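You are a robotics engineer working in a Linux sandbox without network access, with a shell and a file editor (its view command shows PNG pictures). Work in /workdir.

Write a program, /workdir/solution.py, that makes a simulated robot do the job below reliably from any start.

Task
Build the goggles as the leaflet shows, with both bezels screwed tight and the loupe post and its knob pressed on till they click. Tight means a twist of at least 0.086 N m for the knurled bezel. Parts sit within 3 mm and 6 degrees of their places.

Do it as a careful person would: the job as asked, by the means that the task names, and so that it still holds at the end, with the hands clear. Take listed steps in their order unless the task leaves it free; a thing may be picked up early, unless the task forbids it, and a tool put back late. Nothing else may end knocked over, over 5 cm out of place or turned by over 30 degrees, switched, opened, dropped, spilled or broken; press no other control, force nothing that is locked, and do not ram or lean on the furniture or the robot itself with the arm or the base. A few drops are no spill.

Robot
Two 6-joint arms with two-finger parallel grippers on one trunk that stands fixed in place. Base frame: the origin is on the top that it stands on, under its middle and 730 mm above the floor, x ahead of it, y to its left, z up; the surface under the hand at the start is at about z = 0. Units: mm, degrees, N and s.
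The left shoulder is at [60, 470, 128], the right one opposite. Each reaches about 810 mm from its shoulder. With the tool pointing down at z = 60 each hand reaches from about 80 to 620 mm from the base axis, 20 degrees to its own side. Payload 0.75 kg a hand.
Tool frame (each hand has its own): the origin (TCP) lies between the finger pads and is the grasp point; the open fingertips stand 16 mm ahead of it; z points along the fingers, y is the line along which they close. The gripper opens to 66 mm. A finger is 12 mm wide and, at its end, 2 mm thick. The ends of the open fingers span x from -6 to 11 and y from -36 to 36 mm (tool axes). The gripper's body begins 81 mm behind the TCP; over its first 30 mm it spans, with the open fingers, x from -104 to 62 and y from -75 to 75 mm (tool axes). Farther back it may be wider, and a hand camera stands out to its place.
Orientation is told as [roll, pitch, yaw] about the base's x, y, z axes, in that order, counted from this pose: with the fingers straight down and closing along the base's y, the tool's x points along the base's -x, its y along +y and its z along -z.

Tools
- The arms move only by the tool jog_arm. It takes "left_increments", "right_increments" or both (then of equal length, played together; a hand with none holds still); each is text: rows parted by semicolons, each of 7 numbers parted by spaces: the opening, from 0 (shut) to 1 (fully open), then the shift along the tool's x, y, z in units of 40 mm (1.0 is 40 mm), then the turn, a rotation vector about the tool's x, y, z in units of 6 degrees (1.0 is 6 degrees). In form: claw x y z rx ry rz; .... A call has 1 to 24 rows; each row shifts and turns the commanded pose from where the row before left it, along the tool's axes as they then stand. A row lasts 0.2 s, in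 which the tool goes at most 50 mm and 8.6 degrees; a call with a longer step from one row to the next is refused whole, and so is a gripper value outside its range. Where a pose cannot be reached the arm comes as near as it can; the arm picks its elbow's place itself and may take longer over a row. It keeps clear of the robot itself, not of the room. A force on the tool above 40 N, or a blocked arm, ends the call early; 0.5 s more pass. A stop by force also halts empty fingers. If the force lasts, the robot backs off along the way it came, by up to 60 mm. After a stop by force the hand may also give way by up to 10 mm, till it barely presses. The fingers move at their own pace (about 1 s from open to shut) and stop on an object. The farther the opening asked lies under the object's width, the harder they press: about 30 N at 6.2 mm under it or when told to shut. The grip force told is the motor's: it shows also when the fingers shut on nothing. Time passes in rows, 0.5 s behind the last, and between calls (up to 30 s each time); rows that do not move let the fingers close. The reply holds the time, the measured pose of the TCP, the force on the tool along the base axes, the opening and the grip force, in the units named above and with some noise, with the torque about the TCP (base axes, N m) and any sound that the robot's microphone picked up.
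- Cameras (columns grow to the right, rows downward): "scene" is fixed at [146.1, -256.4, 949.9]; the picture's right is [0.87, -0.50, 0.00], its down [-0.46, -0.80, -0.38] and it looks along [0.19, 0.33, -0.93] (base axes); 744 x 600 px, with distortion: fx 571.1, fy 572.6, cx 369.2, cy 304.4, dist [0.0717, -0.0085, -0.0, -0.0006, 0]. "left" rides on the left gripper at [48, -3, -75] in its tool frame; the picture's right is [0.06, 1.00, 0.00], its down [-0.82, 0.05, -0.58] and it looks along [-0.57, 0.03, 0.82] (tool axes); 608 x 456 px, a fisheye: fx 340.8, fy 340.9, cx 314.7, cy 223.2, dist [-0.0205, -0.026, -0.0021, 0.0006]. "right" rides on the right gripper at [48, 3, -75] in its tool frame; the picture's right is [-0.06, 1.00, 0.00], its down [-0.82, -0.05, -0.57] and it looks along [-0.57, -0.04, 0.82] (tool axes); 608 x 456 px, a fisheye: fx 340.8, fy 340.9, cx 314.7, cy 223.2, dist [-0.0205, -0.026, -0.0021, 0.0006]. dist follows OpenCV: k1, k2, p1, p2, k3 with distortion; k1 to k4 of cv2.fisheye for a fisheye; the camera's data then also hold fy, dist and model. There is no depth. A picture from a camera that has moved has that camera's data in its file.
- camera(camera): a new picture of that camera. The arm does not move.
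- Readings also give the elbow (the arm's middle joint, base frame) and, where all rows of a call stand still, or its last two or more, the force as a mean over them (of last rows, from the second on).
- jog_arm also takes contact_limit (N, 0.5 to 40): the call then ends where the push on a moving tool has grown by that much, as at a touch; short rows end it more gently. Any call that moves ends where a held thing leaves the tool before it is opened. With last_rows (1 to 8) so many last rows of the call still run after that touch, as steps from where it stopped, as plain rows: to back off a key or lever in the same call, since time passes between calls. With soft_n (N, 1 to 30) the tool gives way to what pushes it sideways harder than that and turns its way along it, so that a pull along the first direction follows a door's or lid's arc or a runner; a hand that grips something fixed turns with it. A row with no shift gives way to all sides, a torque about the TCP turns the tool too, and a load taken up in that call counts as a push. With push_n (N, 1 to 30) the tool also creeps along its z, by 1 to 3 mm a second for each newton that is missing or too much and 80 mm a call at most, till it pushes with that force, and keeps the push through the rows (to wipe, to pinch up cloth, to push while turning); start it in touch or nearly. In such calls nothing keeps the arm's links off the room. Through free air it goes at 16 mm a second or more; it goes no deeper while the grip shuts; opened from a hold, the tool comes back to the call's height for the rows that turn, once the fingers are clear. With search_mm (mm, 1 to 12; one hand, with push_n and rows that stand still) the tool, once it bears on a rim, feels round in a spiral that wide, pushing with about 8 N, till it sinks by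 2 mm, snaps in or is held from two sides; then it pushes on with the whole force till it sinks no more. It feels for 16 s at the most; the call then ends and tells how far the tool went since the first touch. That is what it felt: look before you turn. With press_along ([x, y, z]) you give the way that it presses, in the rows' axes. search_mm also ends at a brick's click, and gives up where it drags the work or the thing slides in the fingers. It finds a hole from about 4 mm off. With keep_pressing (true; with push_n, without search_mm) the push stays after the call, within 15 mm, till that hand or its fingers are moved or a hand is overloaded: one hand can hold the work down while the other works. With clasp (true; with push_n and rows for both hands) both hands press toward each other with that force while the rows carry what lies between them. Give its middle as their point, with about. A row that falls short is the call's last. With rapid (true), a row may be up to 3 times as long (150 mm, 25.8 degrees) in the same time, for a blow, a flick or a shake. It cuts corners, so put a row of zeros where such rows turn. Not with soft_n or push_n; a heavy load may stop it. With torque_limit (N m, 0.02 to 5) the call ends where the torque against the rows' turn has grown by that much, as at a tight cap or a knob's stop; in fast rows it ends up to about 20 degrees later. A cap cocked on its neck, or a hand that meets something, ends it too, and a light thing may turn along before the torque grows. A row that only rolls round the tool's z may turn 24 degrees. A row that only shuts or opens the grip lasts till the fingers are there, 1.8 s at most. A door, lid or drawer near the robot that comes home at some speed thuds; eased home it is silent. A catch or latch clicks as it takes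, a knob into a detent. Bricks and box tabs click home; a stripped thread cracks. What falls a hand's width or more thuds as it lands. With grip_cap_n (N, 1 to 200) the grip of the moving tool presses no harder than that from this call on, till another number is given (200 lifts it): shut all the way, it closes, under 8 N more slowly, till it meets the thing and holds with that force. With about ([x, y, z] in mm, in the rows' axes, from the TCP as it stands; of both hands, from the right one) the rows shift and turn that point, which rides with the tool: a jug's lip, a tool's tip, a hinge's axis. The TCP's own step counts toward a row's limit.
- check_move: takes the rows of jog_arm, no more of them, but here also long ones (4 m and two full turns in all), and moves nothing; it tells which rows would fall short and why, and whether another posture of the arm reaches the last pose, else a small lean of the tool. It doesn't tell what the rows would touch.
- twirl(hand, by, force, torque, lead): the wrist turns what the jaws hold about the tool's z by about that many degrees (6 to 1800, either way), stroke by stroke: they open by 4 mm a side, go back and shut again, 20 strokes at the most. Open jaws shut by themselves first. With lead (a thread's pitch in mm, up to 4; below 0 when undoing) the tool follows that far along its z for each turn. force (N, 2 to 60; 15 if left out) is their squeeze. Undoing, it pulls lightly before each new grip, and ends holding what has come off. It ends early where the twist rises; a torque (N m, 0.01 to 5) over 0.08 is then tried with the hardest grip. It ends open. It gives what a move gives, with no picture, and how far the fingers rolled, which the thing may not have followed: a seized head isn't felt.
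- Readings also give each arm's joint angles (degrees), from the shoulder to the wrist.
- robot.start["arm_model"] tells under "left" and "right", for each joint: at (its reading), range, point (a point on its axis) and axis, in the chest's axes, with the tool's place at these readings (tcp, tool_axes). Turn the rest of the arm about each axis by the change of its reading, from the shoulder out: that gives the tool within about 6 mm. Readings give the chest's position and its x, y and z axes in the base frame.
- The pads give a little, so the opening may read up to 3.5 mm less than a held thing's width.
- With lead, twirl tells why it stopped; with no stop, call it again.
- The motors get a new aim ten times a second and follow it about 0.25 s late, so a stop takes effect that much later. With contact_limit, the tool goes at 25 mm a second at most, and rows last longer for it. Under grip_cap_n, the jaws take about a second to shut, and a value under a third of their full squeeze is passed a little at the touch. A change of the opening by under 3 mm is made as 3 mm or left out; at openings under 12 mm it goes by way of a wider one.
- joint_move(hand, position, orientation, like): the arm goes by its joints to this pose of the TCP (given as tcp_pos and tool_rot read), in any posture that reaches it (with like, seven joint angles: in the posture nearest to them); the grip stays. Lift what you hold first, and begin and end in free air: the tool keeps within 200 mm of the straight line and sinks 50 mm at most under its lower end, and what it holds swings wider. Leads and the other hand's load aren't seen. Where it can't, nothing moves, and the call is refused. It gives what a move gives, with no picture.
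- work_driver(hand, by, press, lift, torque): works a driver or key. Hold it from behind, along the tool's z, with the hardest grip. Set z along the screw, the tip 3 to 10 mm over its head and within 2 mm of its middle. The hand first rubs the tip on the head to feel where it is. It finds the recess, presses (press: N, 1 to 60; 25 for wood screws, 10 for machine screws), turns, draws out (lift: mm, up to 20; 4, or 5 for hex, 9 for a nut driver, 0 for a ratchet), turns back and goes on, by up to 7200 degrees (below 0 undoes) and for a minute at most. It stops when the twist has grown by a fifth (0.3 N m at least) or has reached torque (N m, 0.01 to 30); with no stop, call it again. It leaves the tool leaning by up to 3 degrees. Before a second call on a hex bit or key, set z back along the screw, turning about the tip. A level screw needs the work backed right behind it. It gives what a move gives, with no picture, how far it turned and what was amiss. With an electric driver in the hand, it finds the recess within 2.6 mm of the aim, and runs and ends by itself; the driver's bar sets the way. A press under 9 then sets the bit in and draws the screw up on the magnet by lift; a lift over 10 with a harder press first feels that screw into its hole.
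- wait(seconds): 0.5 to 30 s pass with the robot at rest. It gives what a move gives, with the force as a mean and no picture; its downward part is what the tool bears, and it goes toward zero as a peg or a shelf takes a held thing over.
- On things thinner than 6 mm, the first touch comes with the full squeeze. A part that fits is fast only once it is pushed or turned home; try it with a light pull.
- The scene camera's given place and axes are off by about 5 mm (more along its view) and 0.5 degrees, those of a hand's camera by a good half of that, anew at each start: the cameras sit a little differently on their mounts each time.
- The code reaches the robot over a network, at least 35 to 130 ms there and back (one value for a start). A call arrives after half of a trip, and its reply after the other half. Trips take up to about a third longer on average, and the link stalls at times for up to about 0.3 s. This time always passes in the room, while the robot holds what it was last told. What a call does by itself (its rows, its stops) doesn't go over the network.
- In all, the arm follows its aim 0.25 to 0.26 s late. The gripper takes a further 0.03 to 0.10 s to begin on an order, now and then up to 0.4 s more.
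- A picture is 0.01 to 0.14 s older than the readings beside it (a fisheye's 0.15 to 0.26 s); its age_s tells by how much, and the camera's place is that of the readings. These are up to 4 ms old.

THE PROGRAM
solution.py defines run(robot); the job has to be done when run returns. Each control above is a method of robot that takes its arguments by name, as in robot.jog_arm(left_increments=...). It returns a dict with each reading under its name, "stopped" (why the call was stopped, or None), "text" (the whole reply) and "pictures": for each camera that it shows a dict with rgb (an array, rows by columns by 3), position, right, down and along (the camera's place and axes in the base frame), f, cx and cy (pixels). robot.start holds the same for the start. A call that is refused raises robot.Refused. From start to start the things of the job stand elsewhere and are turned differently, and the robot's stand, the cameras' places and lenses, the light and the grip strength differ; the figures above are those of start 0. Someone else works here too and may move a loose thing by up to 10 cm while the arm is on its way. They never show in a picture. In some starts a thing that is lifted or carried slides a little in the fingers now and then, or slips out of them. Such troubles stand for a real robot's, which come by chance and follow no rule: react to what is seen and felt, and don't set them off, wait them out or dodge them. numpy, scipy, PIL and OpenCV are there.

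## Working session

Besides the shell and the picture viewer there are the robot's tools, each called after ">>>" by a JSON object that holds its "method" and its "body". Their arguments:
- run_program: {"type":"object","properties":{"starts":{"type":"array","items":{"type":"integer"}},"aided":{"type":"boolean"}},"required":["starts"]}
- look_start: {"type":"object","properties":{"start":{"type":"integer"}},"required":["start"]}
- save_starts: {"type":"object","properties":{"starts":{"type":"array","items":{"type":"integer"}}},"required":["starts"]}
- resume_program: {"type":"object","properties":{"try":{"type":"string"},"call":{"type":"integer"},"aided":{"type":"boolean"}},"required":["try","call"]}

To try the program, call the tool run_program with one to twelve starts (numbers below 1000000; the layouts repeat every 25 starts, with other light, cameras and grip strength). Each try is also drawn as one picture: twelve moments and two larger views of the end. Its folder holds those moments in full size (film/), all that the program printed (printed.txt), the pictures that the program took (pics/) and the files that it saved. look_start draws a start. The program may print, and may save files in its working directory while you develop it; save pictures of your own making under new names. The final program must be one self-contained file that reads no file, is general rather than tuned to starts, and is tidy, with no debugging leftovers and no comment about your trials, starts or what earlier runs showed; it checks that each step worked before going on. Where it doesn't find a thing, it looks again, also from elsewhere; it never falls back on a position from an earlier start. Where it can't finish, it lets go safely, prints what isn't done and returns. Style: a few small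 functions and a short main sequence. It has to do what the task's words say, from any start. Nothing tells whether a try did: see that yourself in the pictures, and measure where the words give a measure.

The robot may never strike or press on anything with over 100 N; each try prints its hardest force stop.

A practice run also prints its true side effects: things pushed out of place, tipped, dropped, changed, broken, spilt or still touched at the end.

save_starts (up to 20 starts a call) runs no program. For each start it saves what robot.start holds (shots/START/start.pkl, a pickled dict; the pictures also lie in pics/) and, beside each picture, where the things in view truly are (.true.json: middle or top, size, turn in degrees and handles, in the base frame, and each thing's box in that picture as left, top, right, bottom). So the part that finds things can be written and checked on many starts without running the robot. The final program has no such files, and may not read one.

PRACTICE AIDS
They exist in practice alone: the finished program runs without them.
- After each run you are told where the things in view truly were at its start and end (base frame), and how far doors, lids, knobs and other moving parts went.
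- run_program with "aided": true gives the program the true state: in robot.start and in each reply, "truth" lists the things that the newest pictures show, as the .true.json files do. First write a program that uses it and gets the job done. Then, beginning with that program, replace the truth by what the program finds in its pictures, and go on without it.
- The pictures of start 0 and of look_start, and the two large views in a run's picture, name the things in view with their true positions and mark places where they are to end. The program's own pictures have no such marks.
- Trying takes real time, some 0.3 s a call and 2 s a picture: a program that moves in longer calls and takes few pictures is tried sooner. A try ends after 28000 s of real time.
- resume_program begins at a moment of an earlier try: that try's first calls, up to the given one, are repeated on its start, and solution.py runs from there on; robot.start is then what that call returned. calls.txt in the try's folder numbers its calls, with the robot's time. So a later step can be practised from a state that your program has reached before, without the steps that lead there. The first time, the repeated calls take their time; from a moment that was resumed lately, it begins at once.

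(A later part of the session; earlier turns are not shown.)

View /tmp/sc1.png

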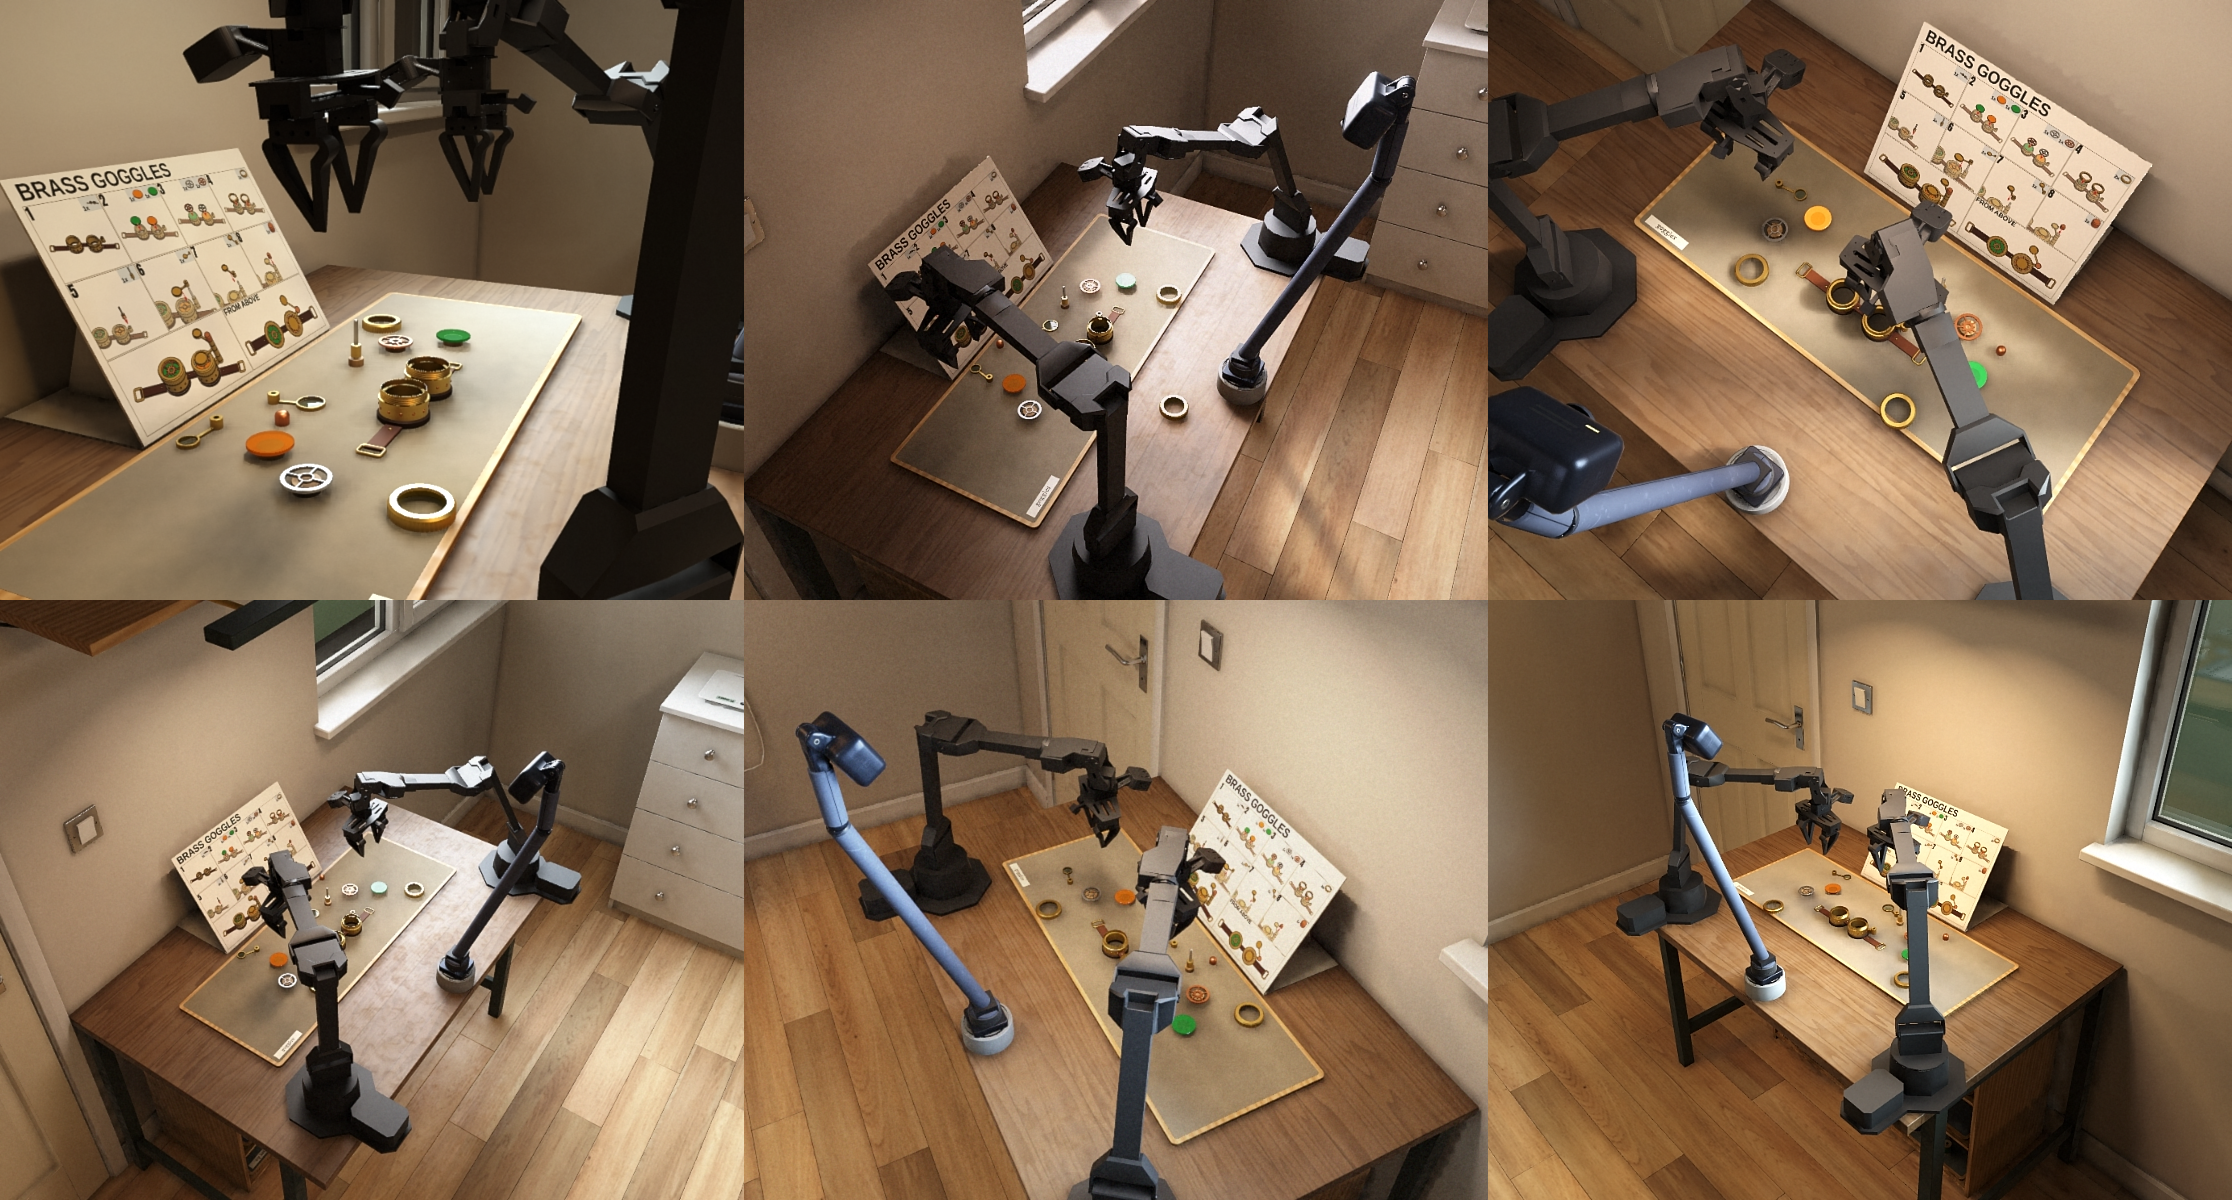

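```bash
cd /workdir; cat > solution.py <<'E'
import numpy as np, cv2, os, sys, pickle
from scipy.spatial.transform import Rotation as Rot
R0=np.diag([-1.,1,-1])
def rot(rpy): return Rot.from_euler('xyz',rpy,degrees=True).as_matrix()@R0
def run(robot):
    print(os.getcwd(), os.listdir('.'), sys.path, __file__ if '__file__' in globals() else None)
    print([a for a in dir(robot) if not a.startswith('_')])
    print(robot.start.keys())
    print(robot.start.get('truth'))
    def jm(h,p,o):
        try:
            r=robot.joint_move(hand=h,position=p,orientation=o)
            print(h,p,o,'->',r['text'])
        except robot.Refused as e:
            print('refused',h,p,o,e)
    jm('left',[300,330,250],[0,0,0])
    for p,o in [([400,50,280],[0,-15,0]),([480,-40,260],[0,-20,0]),([480,130,260],[0,-20,0]),([440,-40,160],[0,-20,0]),([440,130,160],[0,-20,0]),([330,15,120],[0,0,0]),([330,15,80],[0,0,0]),([420,-35,110],[0,0,0]),([420,65,70],[0,0,0]),([400,-110,70],[0,0,0]),([340,-165,70],[0,0,0])]:
        jm('right',p,o)
        r=robot.camera(camera='right')
    print(r.keys()); print(r['text']); print(r.get('truth'))
E
```

```text
(no output)
```

>>> {"method": "run_program", "body": {"starts": [2], "aided": true}}

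```text
start 2: the program ran to its end; ended at 9 s after 23 calls; force stops 0; side effects: none; picture: runs/003_start2/film.png
truly, at the start (base frame, mm): goggle frame middle [325.0, 50.0, 27.0], turned -90.0 degrees; green lens middle [350.0, -165.0, 21.0], turned -90.0 degrees; orange lens middle [415.0, 220.0, 21.0], turned -90.0 degrees; copper cog fret middle [415.0, -110.0, 21.0], turned -90.0 degrees; silver cross fret middle [350.0, 265.0, 21.0], turned -90.0 degrees; large loupe middle [455.0, 37.0, 15.0], turned -4.0 degrees; small loupe middle [479.0, -111.0, 15.0], turned -110.0 degrees; knurled bezel middle [275.0, 225.0, 15.0], turned -90.0 degrees; knurled bezel middle [241.0, -208.0, 15.0], turned -128.0 degrees; loupe post middle [440.0, -35.0, 40.0], turned -90.0 degrees; copper knob middle [485.0, -177.0, 17.0], turned -17.0 degrees; beige project board middle [370.0, 50.0, 10.0], turned -90.0 degrees; goggles leaflet middle [640.0, 50.0, 133.0], turned -90.0 degrees
truly, at the end (base frame, mm): goggle frame middle [325.0, 50.0, 27.0], turned -90.0 degrees; green lens middle [350.0, -165.0, 21.0], turned -90.0 degrees; orange lens middle [415.0, 220.0, 21.0], turned -90.0 degrees; copper cog fret middle [415.0, -110.0, 21.0], turned -90.0 degrees; silver cross fret middle [350.0, 265.0, 21.0], turned -90.0 degrees; large loupe middle [455.0, 37.0, 15.0], turned -4.0 degrees; small loupe middle [479.0, -111.0, 15.0], turned -110.0 degrees; knurled bezel middle [275.0, 225.0, 15.0], turned -90.0 degrees; knurled bezel middle [241.0, -208.0, 15.0], turned -128.0 degrees; loupe post middle [440.0, -35.0, 40.0], turned -90.0 degrees; copper knob middle [485.0, -177.0, 17.0], turned -17.0 degrees; beige project board middle [370.0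, 50.0, 10.0], turned -90.0 degrees; goggles leaflet middle [640.0, 50.0, 133.0], turned -90.0 degrees
: [0.5, 1.0, 0.1]
left_contact_force: [2.5, -1.2, 2.1]
left_moment: [0.07, 0.09, 0.02]
left_gripper_width: 65.9
left_grasp_force: 0.1
left_joint angles: [30.4, -14.6, 0.0, 102.4, 0.0, 93.3, 30.4]
left_elbow: [45.1, 478.9, 433.2]
right_tcp_pos: [340.1, -167.5, 57.7]
right_tool_rot: [-1.5, 1.5, 0.1]
right_contact_force: [4.1, 3.2, -0.2]
right_moment: [-0.11, 0.06, 0.04]
right_gripper_width: 65.9
right_grasp_force: 0.0
right_joint angles: [47.2, 18.6, 0.0, 98.4, 0.1, 65.2, 47.0]
right_elbow: [163.0, -358.0, 393.0]
chest position: [-0.0, 0.0, 128.1]
chest axes: [[1.0, 0.0, 0.0], [0.0, 1.0, 0.0], [0.0, 0.0, 1.0]]
dict_keys(['stopped', 'text', 'taken', 'truth', 'pictures'])
taken
[{'name': 'goggle frame', 'centre': [325.0, 50.0, 27.0], 'size': [272.0, 58.0, 36.0], 'yaw': -90.0, 'tilt': 0, 'foot_top_z': [9.0, 45.0]}, {'name': 'green lens', 'centre': [350.0, -165.0, 21.0], 'size': [48.0, 48.0, 4.0], 'yaw': -90.0, 'tilt': 0, 'foot_top_z': [19.0, 23.0]}, {'name': 'orange lens', 'centre': [415.0, 220.0, 21.0], 'size': [48.0, 48.0, 4.0], 'yaw': -90.0, 'tilt': 0, 'foot_top_z': [19.0, 23.0]}, {'name': 'copper cog fret', 'centre': [415.0, -110.0, 21.0], 'size': [48.0, 48.0, 3.0], 'yaw': -90.0, 'tilt': 0, 'foot_top_z': [19.0, 22.0]}, {'name': 'silver cross fret', 'centre': [350.0, 265.0, 21.0], 'size': [48.0, 48.0, 3.0], 'yaw': -90.0, 'tilt': 0, 'foot_top_z': [19.0, 22.0]}, {'name': 'large loupe', 'centre': [455.0, 37.0, 15.0], 'size': [67.0, 34.0, 12.0], 'yaw': -4.0, 'tilt': 0, 'foot_top_z': [9.0, 21.0]}, {'name': 'small loupe', 'centre': [479.0, -111.0, 15.0], 'size': [62.0, 24.0, 12.0], 'yaw': -110.0, 'tilt': 0, 'foot_top_z': [9.0, 21.0]}, {'name': 'knurled bezel', 'centre': [275.0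, 225.0, 15.0], 'size': [59.0, 59.0, 12.0], 'yaw': -90.0, 'tilt': 0, 'foot_top_z': [9.0, 21.0]}, {'name': 'knurled bezel', 'centre': [241.0, -208.0, 15.0], 'size': [59.0, 59.0, 12.0], 'yaw': -128.0, 'tilt': 0, 'foot_top_z': [9.0, 21.0]}, {'name': 'loupe post', 'centre': [440.0, -35.0, 40.0], 'size': [14.0, 14.0, 62.0], 'yaw': -90.0, 'tilt': 0, 'foot_top_z': [9.0, 71.0]}, {'name': 'copper knob', 'centre': [485.0, -177.0, 17.0], 'size': [16.0, 16.0, 15.0], 'yaw': -17.0, 'tilt': 0, 'foot_top_z': [9.0, 24.0]}, {'name': 'beige project board', 'centre': [370.0, 50.0, 10.0], 'size': [860.0, 330.0, 19.0], 'yaw': -90.0, 'tilt': 0, 'foot_top_z': [0.0, 19.0]}, {'name': 'goggles leaflet', 'centre': [640.0, 50.0, 133.0], 'size': [420.0, 193.0, 265.0], 'yaw': -90.0, 'tilt': 0, 'foot_top_z': [0.0, 265.0]}]
```

```bash
cd /workdir; ls -R runs/003_start2 | head -70; cat runs/003_start2/calls.txt; cut -c1-400 runs/003_start2/printed.txt | grep -v "^chest\|^left_\|elbow\|moment\|grasp\|gripper_w"| head -100
```

```text
runs/003_start2:
calls.txt
film
film.png
pics
printed.txt
solution.py

runs/003_start2/film:
00_0s.png
01_0s.png
02_0s.png
03_5s.png
04_5s.png
05_5s.png
06_5s.png
07_5s.png
08_5s.png
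09_9s.png
10_9s.png
11_9s.png

runs/003_start2/pics:
000_left.json
000_left.png
000_right.json
000_right.png
000_scene.json
000_scene.png
003_right.json
003_right.png
005_right.json
005_right.png
007_right.json
007_right.png
009_right.json
009_right.png
011_right.json
011_right.png
013_right.json
013_right.png
016_right.json
016_right.png
018_right.json
018_right.png
020_right.json
020_right.png
022_right.json
022_right.png
024_right.json
024_right.png
1 1.4 s joint_move
2 1.5 s camera
3 1.6 s camera
4 1.7 s camera
5 2.9 s joint_move
6 3.0 s camera
7 3.1 s camera
8 4.1 s joint_move
9 4.2 s camera
10 5.1 s joint_move
11 5.2 s camera
12 6.2 s joint_move
13 6.2 s camera
14 6.3 s camera
15 7.8 s joint_move
16 7.9 s camera
17 9.1 s joint_move
18 9.2 s camera
['Refused', 'start']
[{'name': 'goggle frame', 'centre': [325.0, 50.0, 27.0], 'size': [272.0, 58.0, 36.0], 'yaw': -90.0, 'tilt': 0, 'foot_top_z': [9.0, 45.0]}, {'name': 'green lens', 'centre': [350.0, -165.0, 21.0], 'size': [48.0, 48.0, 4.0], 'yaw': -90.0, 'tilt': 0, 'foot_top_z': [19.0, 23.0]}, {'name': 'orange lens', 'centre': [415.0, 220.0, 21.0], 'size': [48.0, 48.0, 4.0], 'yaw': -90.0, 'tilt': 0, 'foot_top_z': [1
left [300, 330, 250] [0, 0, 0] -> clock: 1.4
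right_tcp_pos: [324.1, -138.8, 228.3]
right_tool_rot: [-0.7, 0.4, 0.3]
right_contact_force: [0.4, -0.6, 0.8]
right_joint angles: [51.5, 13.4, 0.0, 72.4, -0.1, 95.0, 51.2]
refused right [400, 50, 280] [0, -15, 0] it found no way there; nothing moved
refused right [480, -40, 260] [0, -20, 0] it found no way there; nothing moved
refused right [480, 130, 260] [0, -20, 0] it found no way there; nothing moved
right [440, -40, 160] [0, -20, 0] -> clock: 2.9
right_tcp_pos: [437.7, -43.5, 151.2]
right_tool_rot: [-1.2, -18.6, 0.5]
right_contact_force: [-4.0, -6.1, -0.5]
right_joint angles: [53.8, 38.4, 0.0, 48.9, -15.6, 82.6, 54.2]
refused right [440, 130, 160] [0, -20, 0] it found no way there; nothing moved
right [330, 15, 120] [0, 0, 0] -> clock: 4.1
right_tcp_pos: [326.9, 14.0, 111.9]
right_tool_rot: [-0.8, 0.0, 0.6]
right_contact_force: [-4.3, -8.1, -1.7]
right_joint angles: [61.3, 45.5, 0.0, 41.5, -0.4, 93.8, 60.6]
right [330, 15, 80] [0, 0, 0] -> clock: 5.1
right_tcp_pos: [328.9, 14.1, 74.0]
right_tool_rot: [-0.9, 0.5, 0.3]
right_contact_force: [0.0, 1.5, 1.5]
right_joint angles: [60.9, 46.4, 0.0, 47.1, 0.1, 87.6, 60.6]
right [420, -35, 110] [0, 0, 0] -> clock: 6.2
right_tcp_pos: [423.1, -40.4, 101.9]
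right_tool_rot: [-0.9, 0.8, -0.7]
right_contact_force: [-6.6, -8.0, -2.1]
right_joint angles: [49.8, 49.9, 0.0, 35.1, 0.1, 96.2, 50.5]
refused right [420, 65, 70] [0, 0, 0] it found no way there; nothing moved
right [400, -110, 70] [0, 0, 0] -> clock: 7.8
right_tcp_pos: [397.0, -111.1, 52.3]
right_tool_rot: [-1.7, 1.8, 0.1]
right_contact_force: [5.7, 4.9, -1.0]
right_joint angles: [46.8, 33.7, 0.0, 74.4, 0.1, 74.5, 46.6]
right [340, -165, 70] [0, 0, 0] -> clock: 9.1
right_tcp_pos: [340.1, -167.5, 57.7]
right_tool_rot: [-1.5, 1.5, 0.1]
right_contact_force: [4.1, 3.2, -0.2]
right_joint angles: [47.2, 18.6, 0.0, 98.4, 0.1, 65.2, 47.0]
dict_keys(['stopped', 'text', 'taken', 'truth', 'pictures'])
taken
[{'name': 'goggle frame', 'centre': [325.0, 50.0, 27.0], 'size': [272.0, 58.0, 36.0], 'yaw': -90.0, 'tilt': 0, 'foot_top_z': [9.0, 45.0]}, {'name': 'green lens', 'centre': [350.0, -165.0, 21.0], 'size': [48.0, 48.0, 4.0], 'yaw': -90.0, 'tilt': 0, 'foot_top_z': [19.0, 23.0]}, {'name': 'orange lens', 'centre': [415.0, 220.0, 21.0], 'size': [48.0, 48.0, 4.0], 'yaw': -90.0, 'tilt': 0, 'foot_top_z': [1
```

```bash
cd /workdir; cat > mont.py <<'E'
import cv2,sys,numpy as np,os
# usage: mont.py out cols scale rot files...
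out,cols,sc,rot=sys.argv[1],int(sys.argv[2]),float(sys.argv[3]),int(sys.argv[4])
ims=[]
for f in sys.argv[5:]:
    im=cv2.imread(f)
    if rot: im=im[::-1,::-1].copy()
    im=cv2.resize(im,None,fx=sc,fy=sc,interpolation=cv2.INTER_CUBIC if sc>1 else cv2.INTER_AREA)
    cv2.putText(im,os.path.basename(f),(5,16),0,0.55,(0,255,255),1)
    ims.append(im)
h=max(i.shape[0] for i in ims);w=max(i.shape[1] for i in ims)
ims=[cv2.copyMakeBorder(i,0,h-i.shape[0],0,w-i.shape[1],0) for i in ims]
while len(ims)%cols: ims.append(np.zeros_like(ims[0]))
cv2.imwrite(out,np.vstack([np.hstack(ims[i:i+cols]) for i in range(0,len(ims),cols)]))
E
P=runs/003_start2/pics; python3 mont.py /tmp/m.png 2 1.5 1 $P/003_right.png $P/009_right.png $P/013_right.png $P/016_right.png $P/018_right.png $P/022_right.png
```

```text
(no output)
```

View /tmp/m.png

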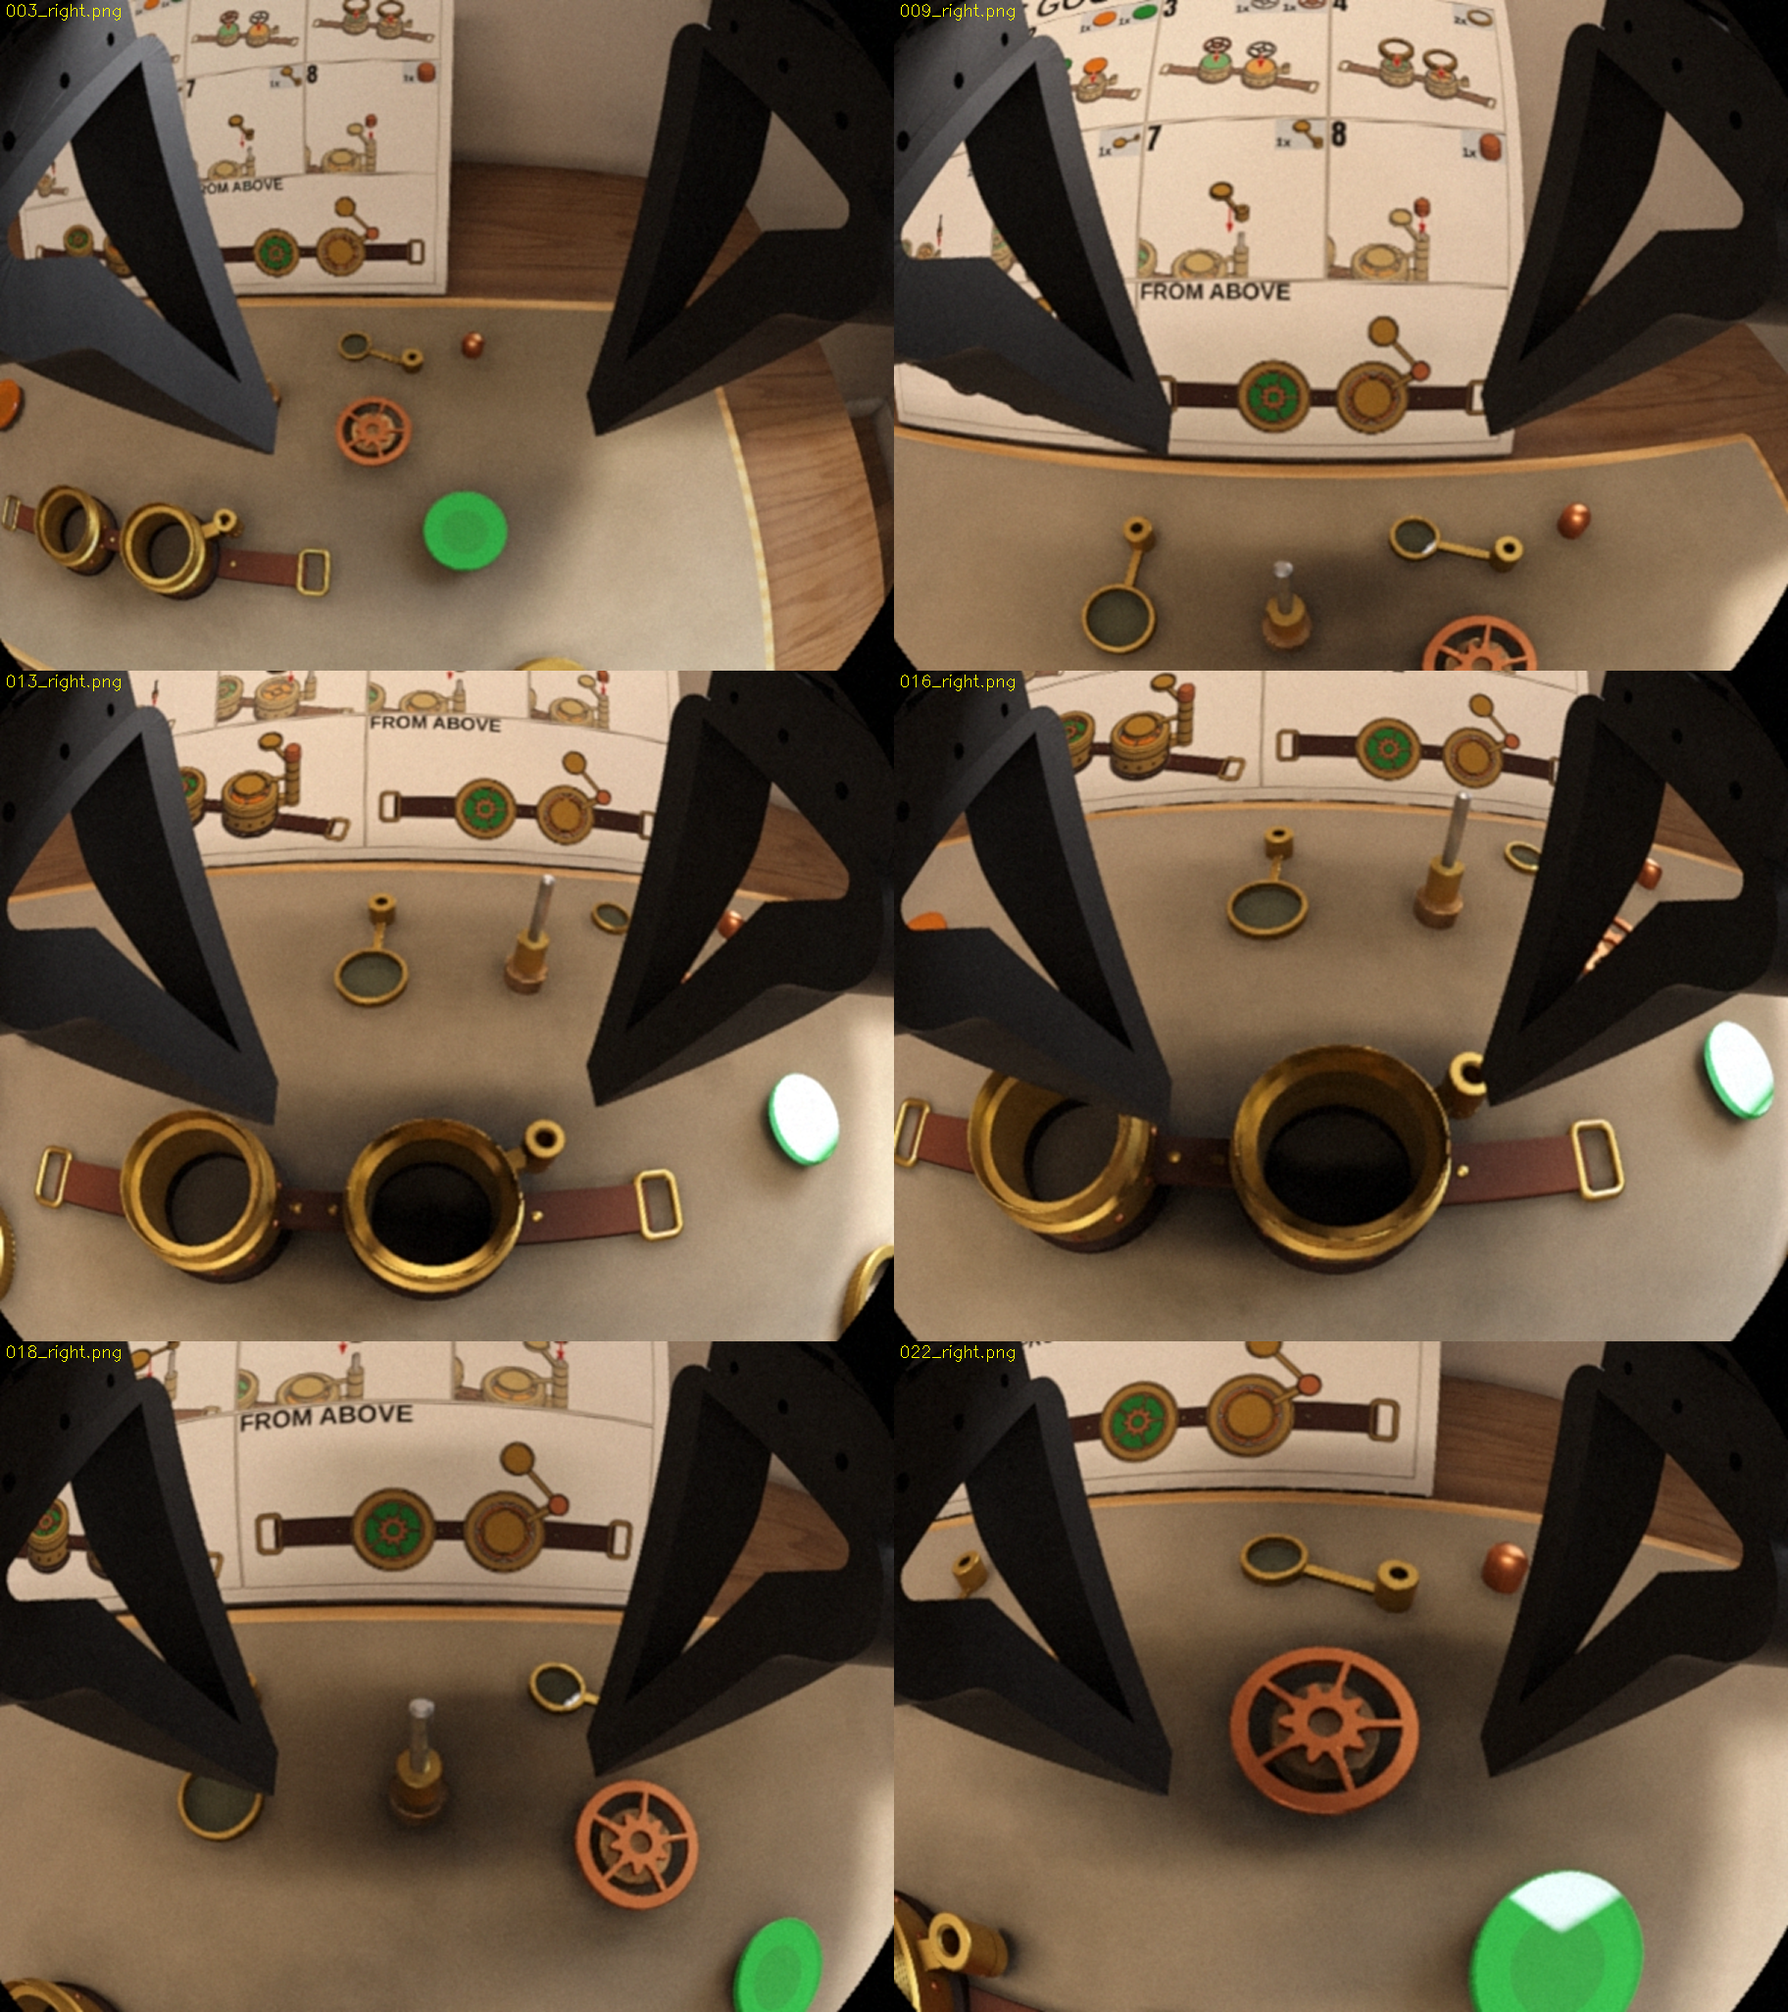

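```bash
cd /workdir; cat > solution.py <<'E'
import numpy as np, cv2, os, sys, pickle
def run(robot):
    def jm(h,p,o):
        try:
            r=robot.joint_move(hand=h,position=p,orientation=o)
            print(h,p,o,'->',r[h+'_tcp_pos'],r[h+'_tool_rot'])
            return True
        except robot.Refused as e:
            print('refused',h,p,o,e)
    jm('right',[300,-300,250],[0,0,0])
    for p,o in [([500,200,230],[0,-30,0]),([540,200,200],[0,-30,0]),([550,100,200],[0,-30,0]),([530,200,130],[0,-30,0]),([530,110,130],[0,-30,0]),([500,160,90],[0,-30,0]),([330,85,90],[0,0,0]),([330,85,60],[0,-40,0]),([300,50,60],[0,-40,0]),([380,255,70],[0,0,0])]:
        if jm('left',p,o):
            robot.wait(seconds=0.5)
            r=robot.camera(camera='left')
    jm('left',[300,300,250],[0,0,0])
    for p,o in [([500,-100,230],[0,-30,0]),([540,-100,200],[0,-30,0]),([550,0,200],[0,-30,0]),([530,-100,130],[0,-30,0]),([530,0,130],[0,-30,0]),([510,-50,90],[0,-30,0]),([400,-35,90],[0,-35,0]),([320,-20,70],[0,-35,0]),([260,-208,70],[0,0,0])]:
        if jm('right',p,o):
            robot.wait(seconds=0.5)
            r=robot.camera(camera='right')
E
```

```text
(no output)
```

>>> {"method": "run_program", "body": {"starts": [2]}}

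```text
start 2: the program ran to its end; ended at 43 s after 55 calls; force stops 0; side effects: none; picture: runs/004_start2/film.png
truly, at the start (base frame, mm): goggle frame middle [325.0, 50.0, 27.0], turned -90.0 degrees; green lens middle [350.0, -165.0, 21.0], turned -90.0 degrees; orange lens middle [415.0, 220.0, 21.0], turned -90.0 degrees; copper cog fret middle [415.0, -110.0, 21.0], turned -90.0 degrees; silver cross fret middle [350.0, 265.0, 21.0], turned -90.0 degrees; large loupe middle [455.0, 37.0, 15.0], turned -4.0 degrees; small loupe middle [479.0, -111.0, 15.0], turned -110.0 degrees; knurled bezel middle [275.0, 225.0, 15.0], turned -90.0 degrees; knurled bezel middle [241.0, -208.0, 15.0], turned -128.0 degrees; loupe post middle [440.0, -35.0, 40.0], turned -90.0 degrees; copper knob middle [485.0, -177.0, 17.0], turned -17.0 degrees; beige project board middle [370.0, 50.0, 10.0], turned -90.0 degrees; goggles leaflet middle [640.0, 50.0, 133.0], turned -90.0 degrees
truly, at the end (base frame, mm): goggle frame middle [364.0, 180.0, 27.0], turned -80.0 degrees; green lens middle [343.0, -104.0, 21.0], turned -89.0 degrees; orange lens middle [404.0, 281.0, 21.0], turned -90.0 degrees; copper cog fret middle [406.0, -48.0, 21.0], turned -89.0 degrees; silver cross fret middle [339.0, 327.0, 21.0], turned -90.0 degrees; large loupe middle [444.0, 98.0, 15.0], turned -4.0 degrees; small loupe middle [468.0, -50.0, 15.0], turned -110.0 degrees; knurled bezel middle [263.0, 287.0, 15.0], turned -90.0 degrees; knurled bezel middle [234.0, -148.0, 15.0], turned -127.0 degrees; loupe post middle [430.0, 25.0, 40.0], turned -90.0 degrees; copper knob middle [474.0, -115.0, 17.0], turned -17.0 degrees; beige project board middle [359.0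, 114.0, 10.0], turned -90.0 degrees; goggles leaflet middle [640.0, 50.0, 133.0], turned -90.0 degrees
truly, parts that move: light switch rocker turns from -7 (shut) to 7 (open) degrees: 7 at the start, 7 to 7 on the way, 7 at the end
right [300, -300, 250] [0, 0, 0] -> [301.4, -298.3, 244.1] [-0.7, 0.9, 0.1]
left [500, 200, 230] [0, -30, 0] -> [498.5, 199.4, 226.3] [0.1, -29.3, 0.1]
left [540, 200, 200] [0, -30, 0] -> [536.7, 202.8, 190.5] [1.0, -28.8, -0.3]
left [550, 100, 200] [0, -30, 0] -> [548.0, 99.8, 189.7] [0.8, -29.0, -0.8]
left [530, 200, 130] [0, -30, 0] -> [527.8, 199.4, 110.6] [1.6, -28.3, -0.7]
left [530, 110, 130] [0, -30, 0] -> [525.7, 110.3, 119.3] [0.9, -28.9, -0.7]
left [500, 160, 90] [0, -30, 0] -> [497.2, 160.0, 71.3] [1.8, -28.2, -0.7]
left [330, 85, 90] [0, 0, 0] -> [327.8, 89.4, 74.1] [1.7, 1.1, -0.1]
left [330, 85, 60] [0, -40, 0] -> [333.5, 92.5, 46.8] [2.6, -39.2, -0.9]
left [300, 50, 60] [0, -40, 0] -> [301.5, 56.9, 53.0] [1.5, -39.7, -0.9]
left [380, 255, 70] [0, 0, 0] -> [374.7, 236.7, 65.9] [-0.9, 0.0, -0.8]
left [300, 300, 250] [0, 0, 0] -> [300.3, 300.3, 239.9] [0.8, 1.5, 0.0]
right [500, -100, 230] [0, -30, 0] -> [498.1, -101.9, 220.1] [-1.1, -28.7, 0.4]
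right [540, -100, 200] [0, -30, 0] -> [538.5, -103.2, 189.9] [-1.2, -28.9, 0.1]
refused right [550, 0, 200] [0, -30, 0] it found no way there; nothing moved
right [530, -100, 130] [0, -30, 0] -> [529.1, -101.6, 105.5] [-1.9, -27.9, 0.7]
refused right [530, 0, 130] [0, -30, 0] it found no way there; nothing moved
right [510, -50, 90] [0, -30, 0] -> [504.0, -48.8, 80.1] [-0.8, -29.0, 0.9]
right [400, -35, 90] [0, -35, 0] -> [396.9, -36.2, 69.6] [-2.4, -33.5, 1.4]
right [320, -20, 70] [0, -35, 0] -> [315.3, -19.9, 51.5] [-2.2, -33.8, 1.7]
right [260, -208, 70] [0, 0, 0] -> [258.8, -208.8, 62.2] [-1.3, 0.7, -0.2]
```

>>> {"method": "look_start", "body": {"start": 3}}

```text
clock: 0.0
left_tcp_pos: [313.7, 276.5, 284.8]
left_tool_rot: [0.4, 0.6, -0.1]
left_contact_force: [0.1, -0.1, 0.0]
left_moment: [0.0, 0.0, -0.01]
left_gripper_width: 65.9
left_grasp_force: 0.1
left_joint angles: [37.3, -6.3, 0.0, 86.4, 0.0, 100.7, 37.2]
left_elbow: [81.2, 453.8, 433.0]
right_tcp_pos: [350.1, -49.3, 227.1]
right_tool_rot: [-0.8, 0.5, 0.2]
right_contact_force: [0.2, 0.2, -0.1]
right_moment: [-0.02, -0.01, -0.01]
right_gripper_width: 65.9
right_grasp_force: 0.0
right_joint angles: [55.4, 37.9, 0.0, 33.0, 0.0, 110.1, 55.2]
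right_elbow: [191.1, -280.0, 328.0]
chest position: [0.0, -0.2, 128.0]
chest axes: [[1.0, 0.0, 0.0], [0.0, 1.0, 0.0], [0.0, 0.0, 1.0]]
pictures: runs/005_start3/pics/000_scene.png, runs/005_start3/pics/000_right.png, runs/005_start3/pics/000_left.png
```

View /workdir/runs/004_start2/film.png

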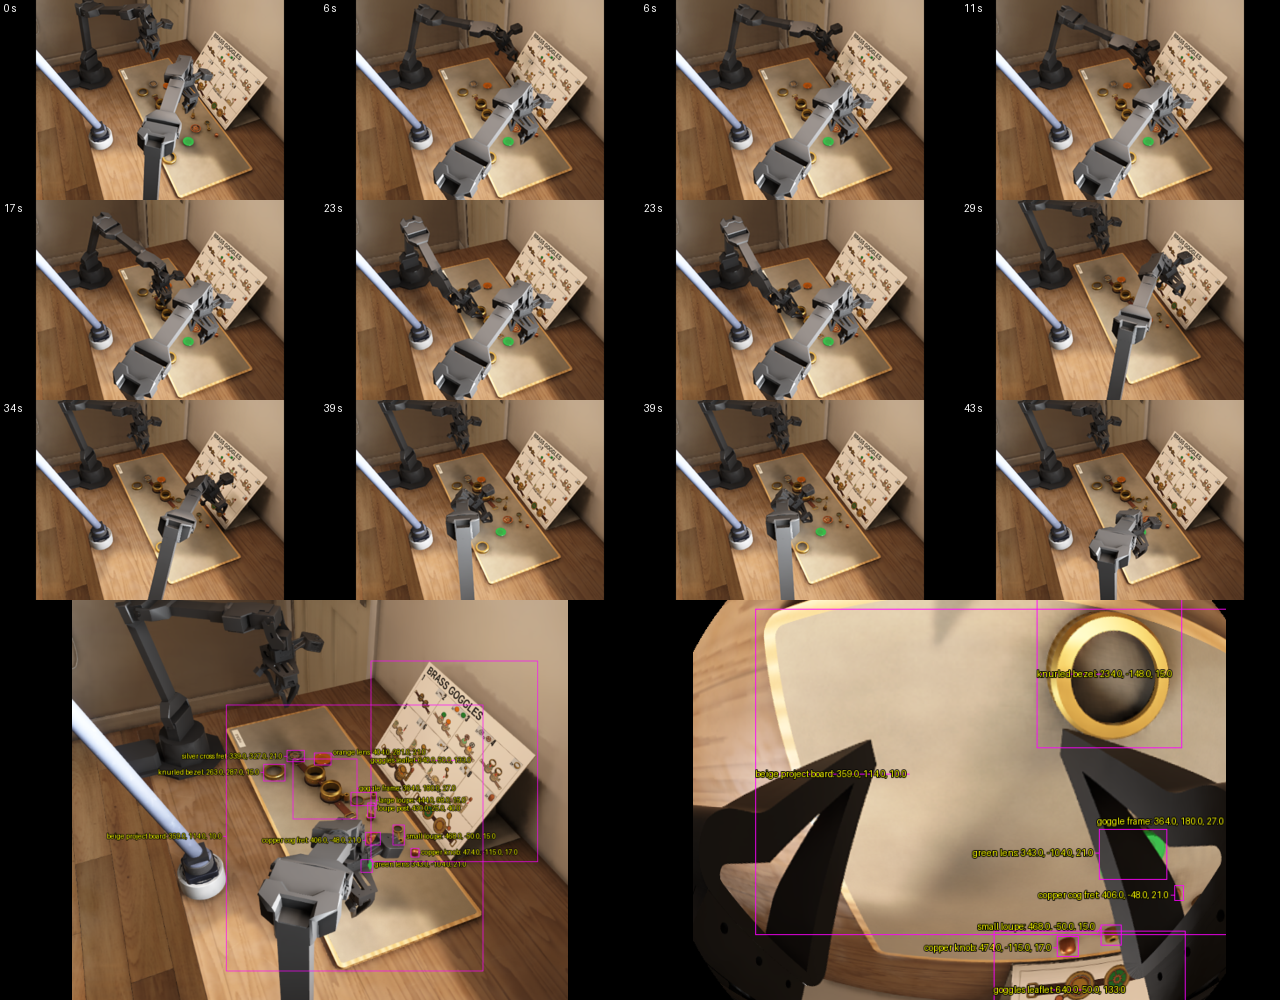

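```bash
cd /workdir; ls runs/004_start2/pics/*.png | tr '\n' ' '; P=runs/004_start2/pics; python3 mont.py /tmp/m.png 3 1.1 1 $(ls $P/*.png | tail -n +4 | head -9)
```

```text
runs/004_start2/pics/000_left.png runs/004_start2/pics/000_right.png runs/004_start2/pics/000_scene.png runs/004_start2/pics/004_left.png runs/004_start2/pics/008_left.png runs/004_start2/pics/011_left.png runs/004_start2/pics/015_left.png runs/004_start2/pics/018_left.png runs/004_start2/pics/021_left.png runs/004_start2/pics/025_left.png runs/004_start2/pics/028_left.png runs/004_start2/pics/032_left.png runs/004_start2/pics/035_left.png runs/004_start2/pics/040_right.png runs/004_start2/pics/043_right.png runs/004_start2/pics/048_right.png runs/004_start2/pics/052_right.png runs/004_start2/pics/055_right.png runs/004_start2/pics/059_right.png runs/004_start2/pics/062_right.png 
```

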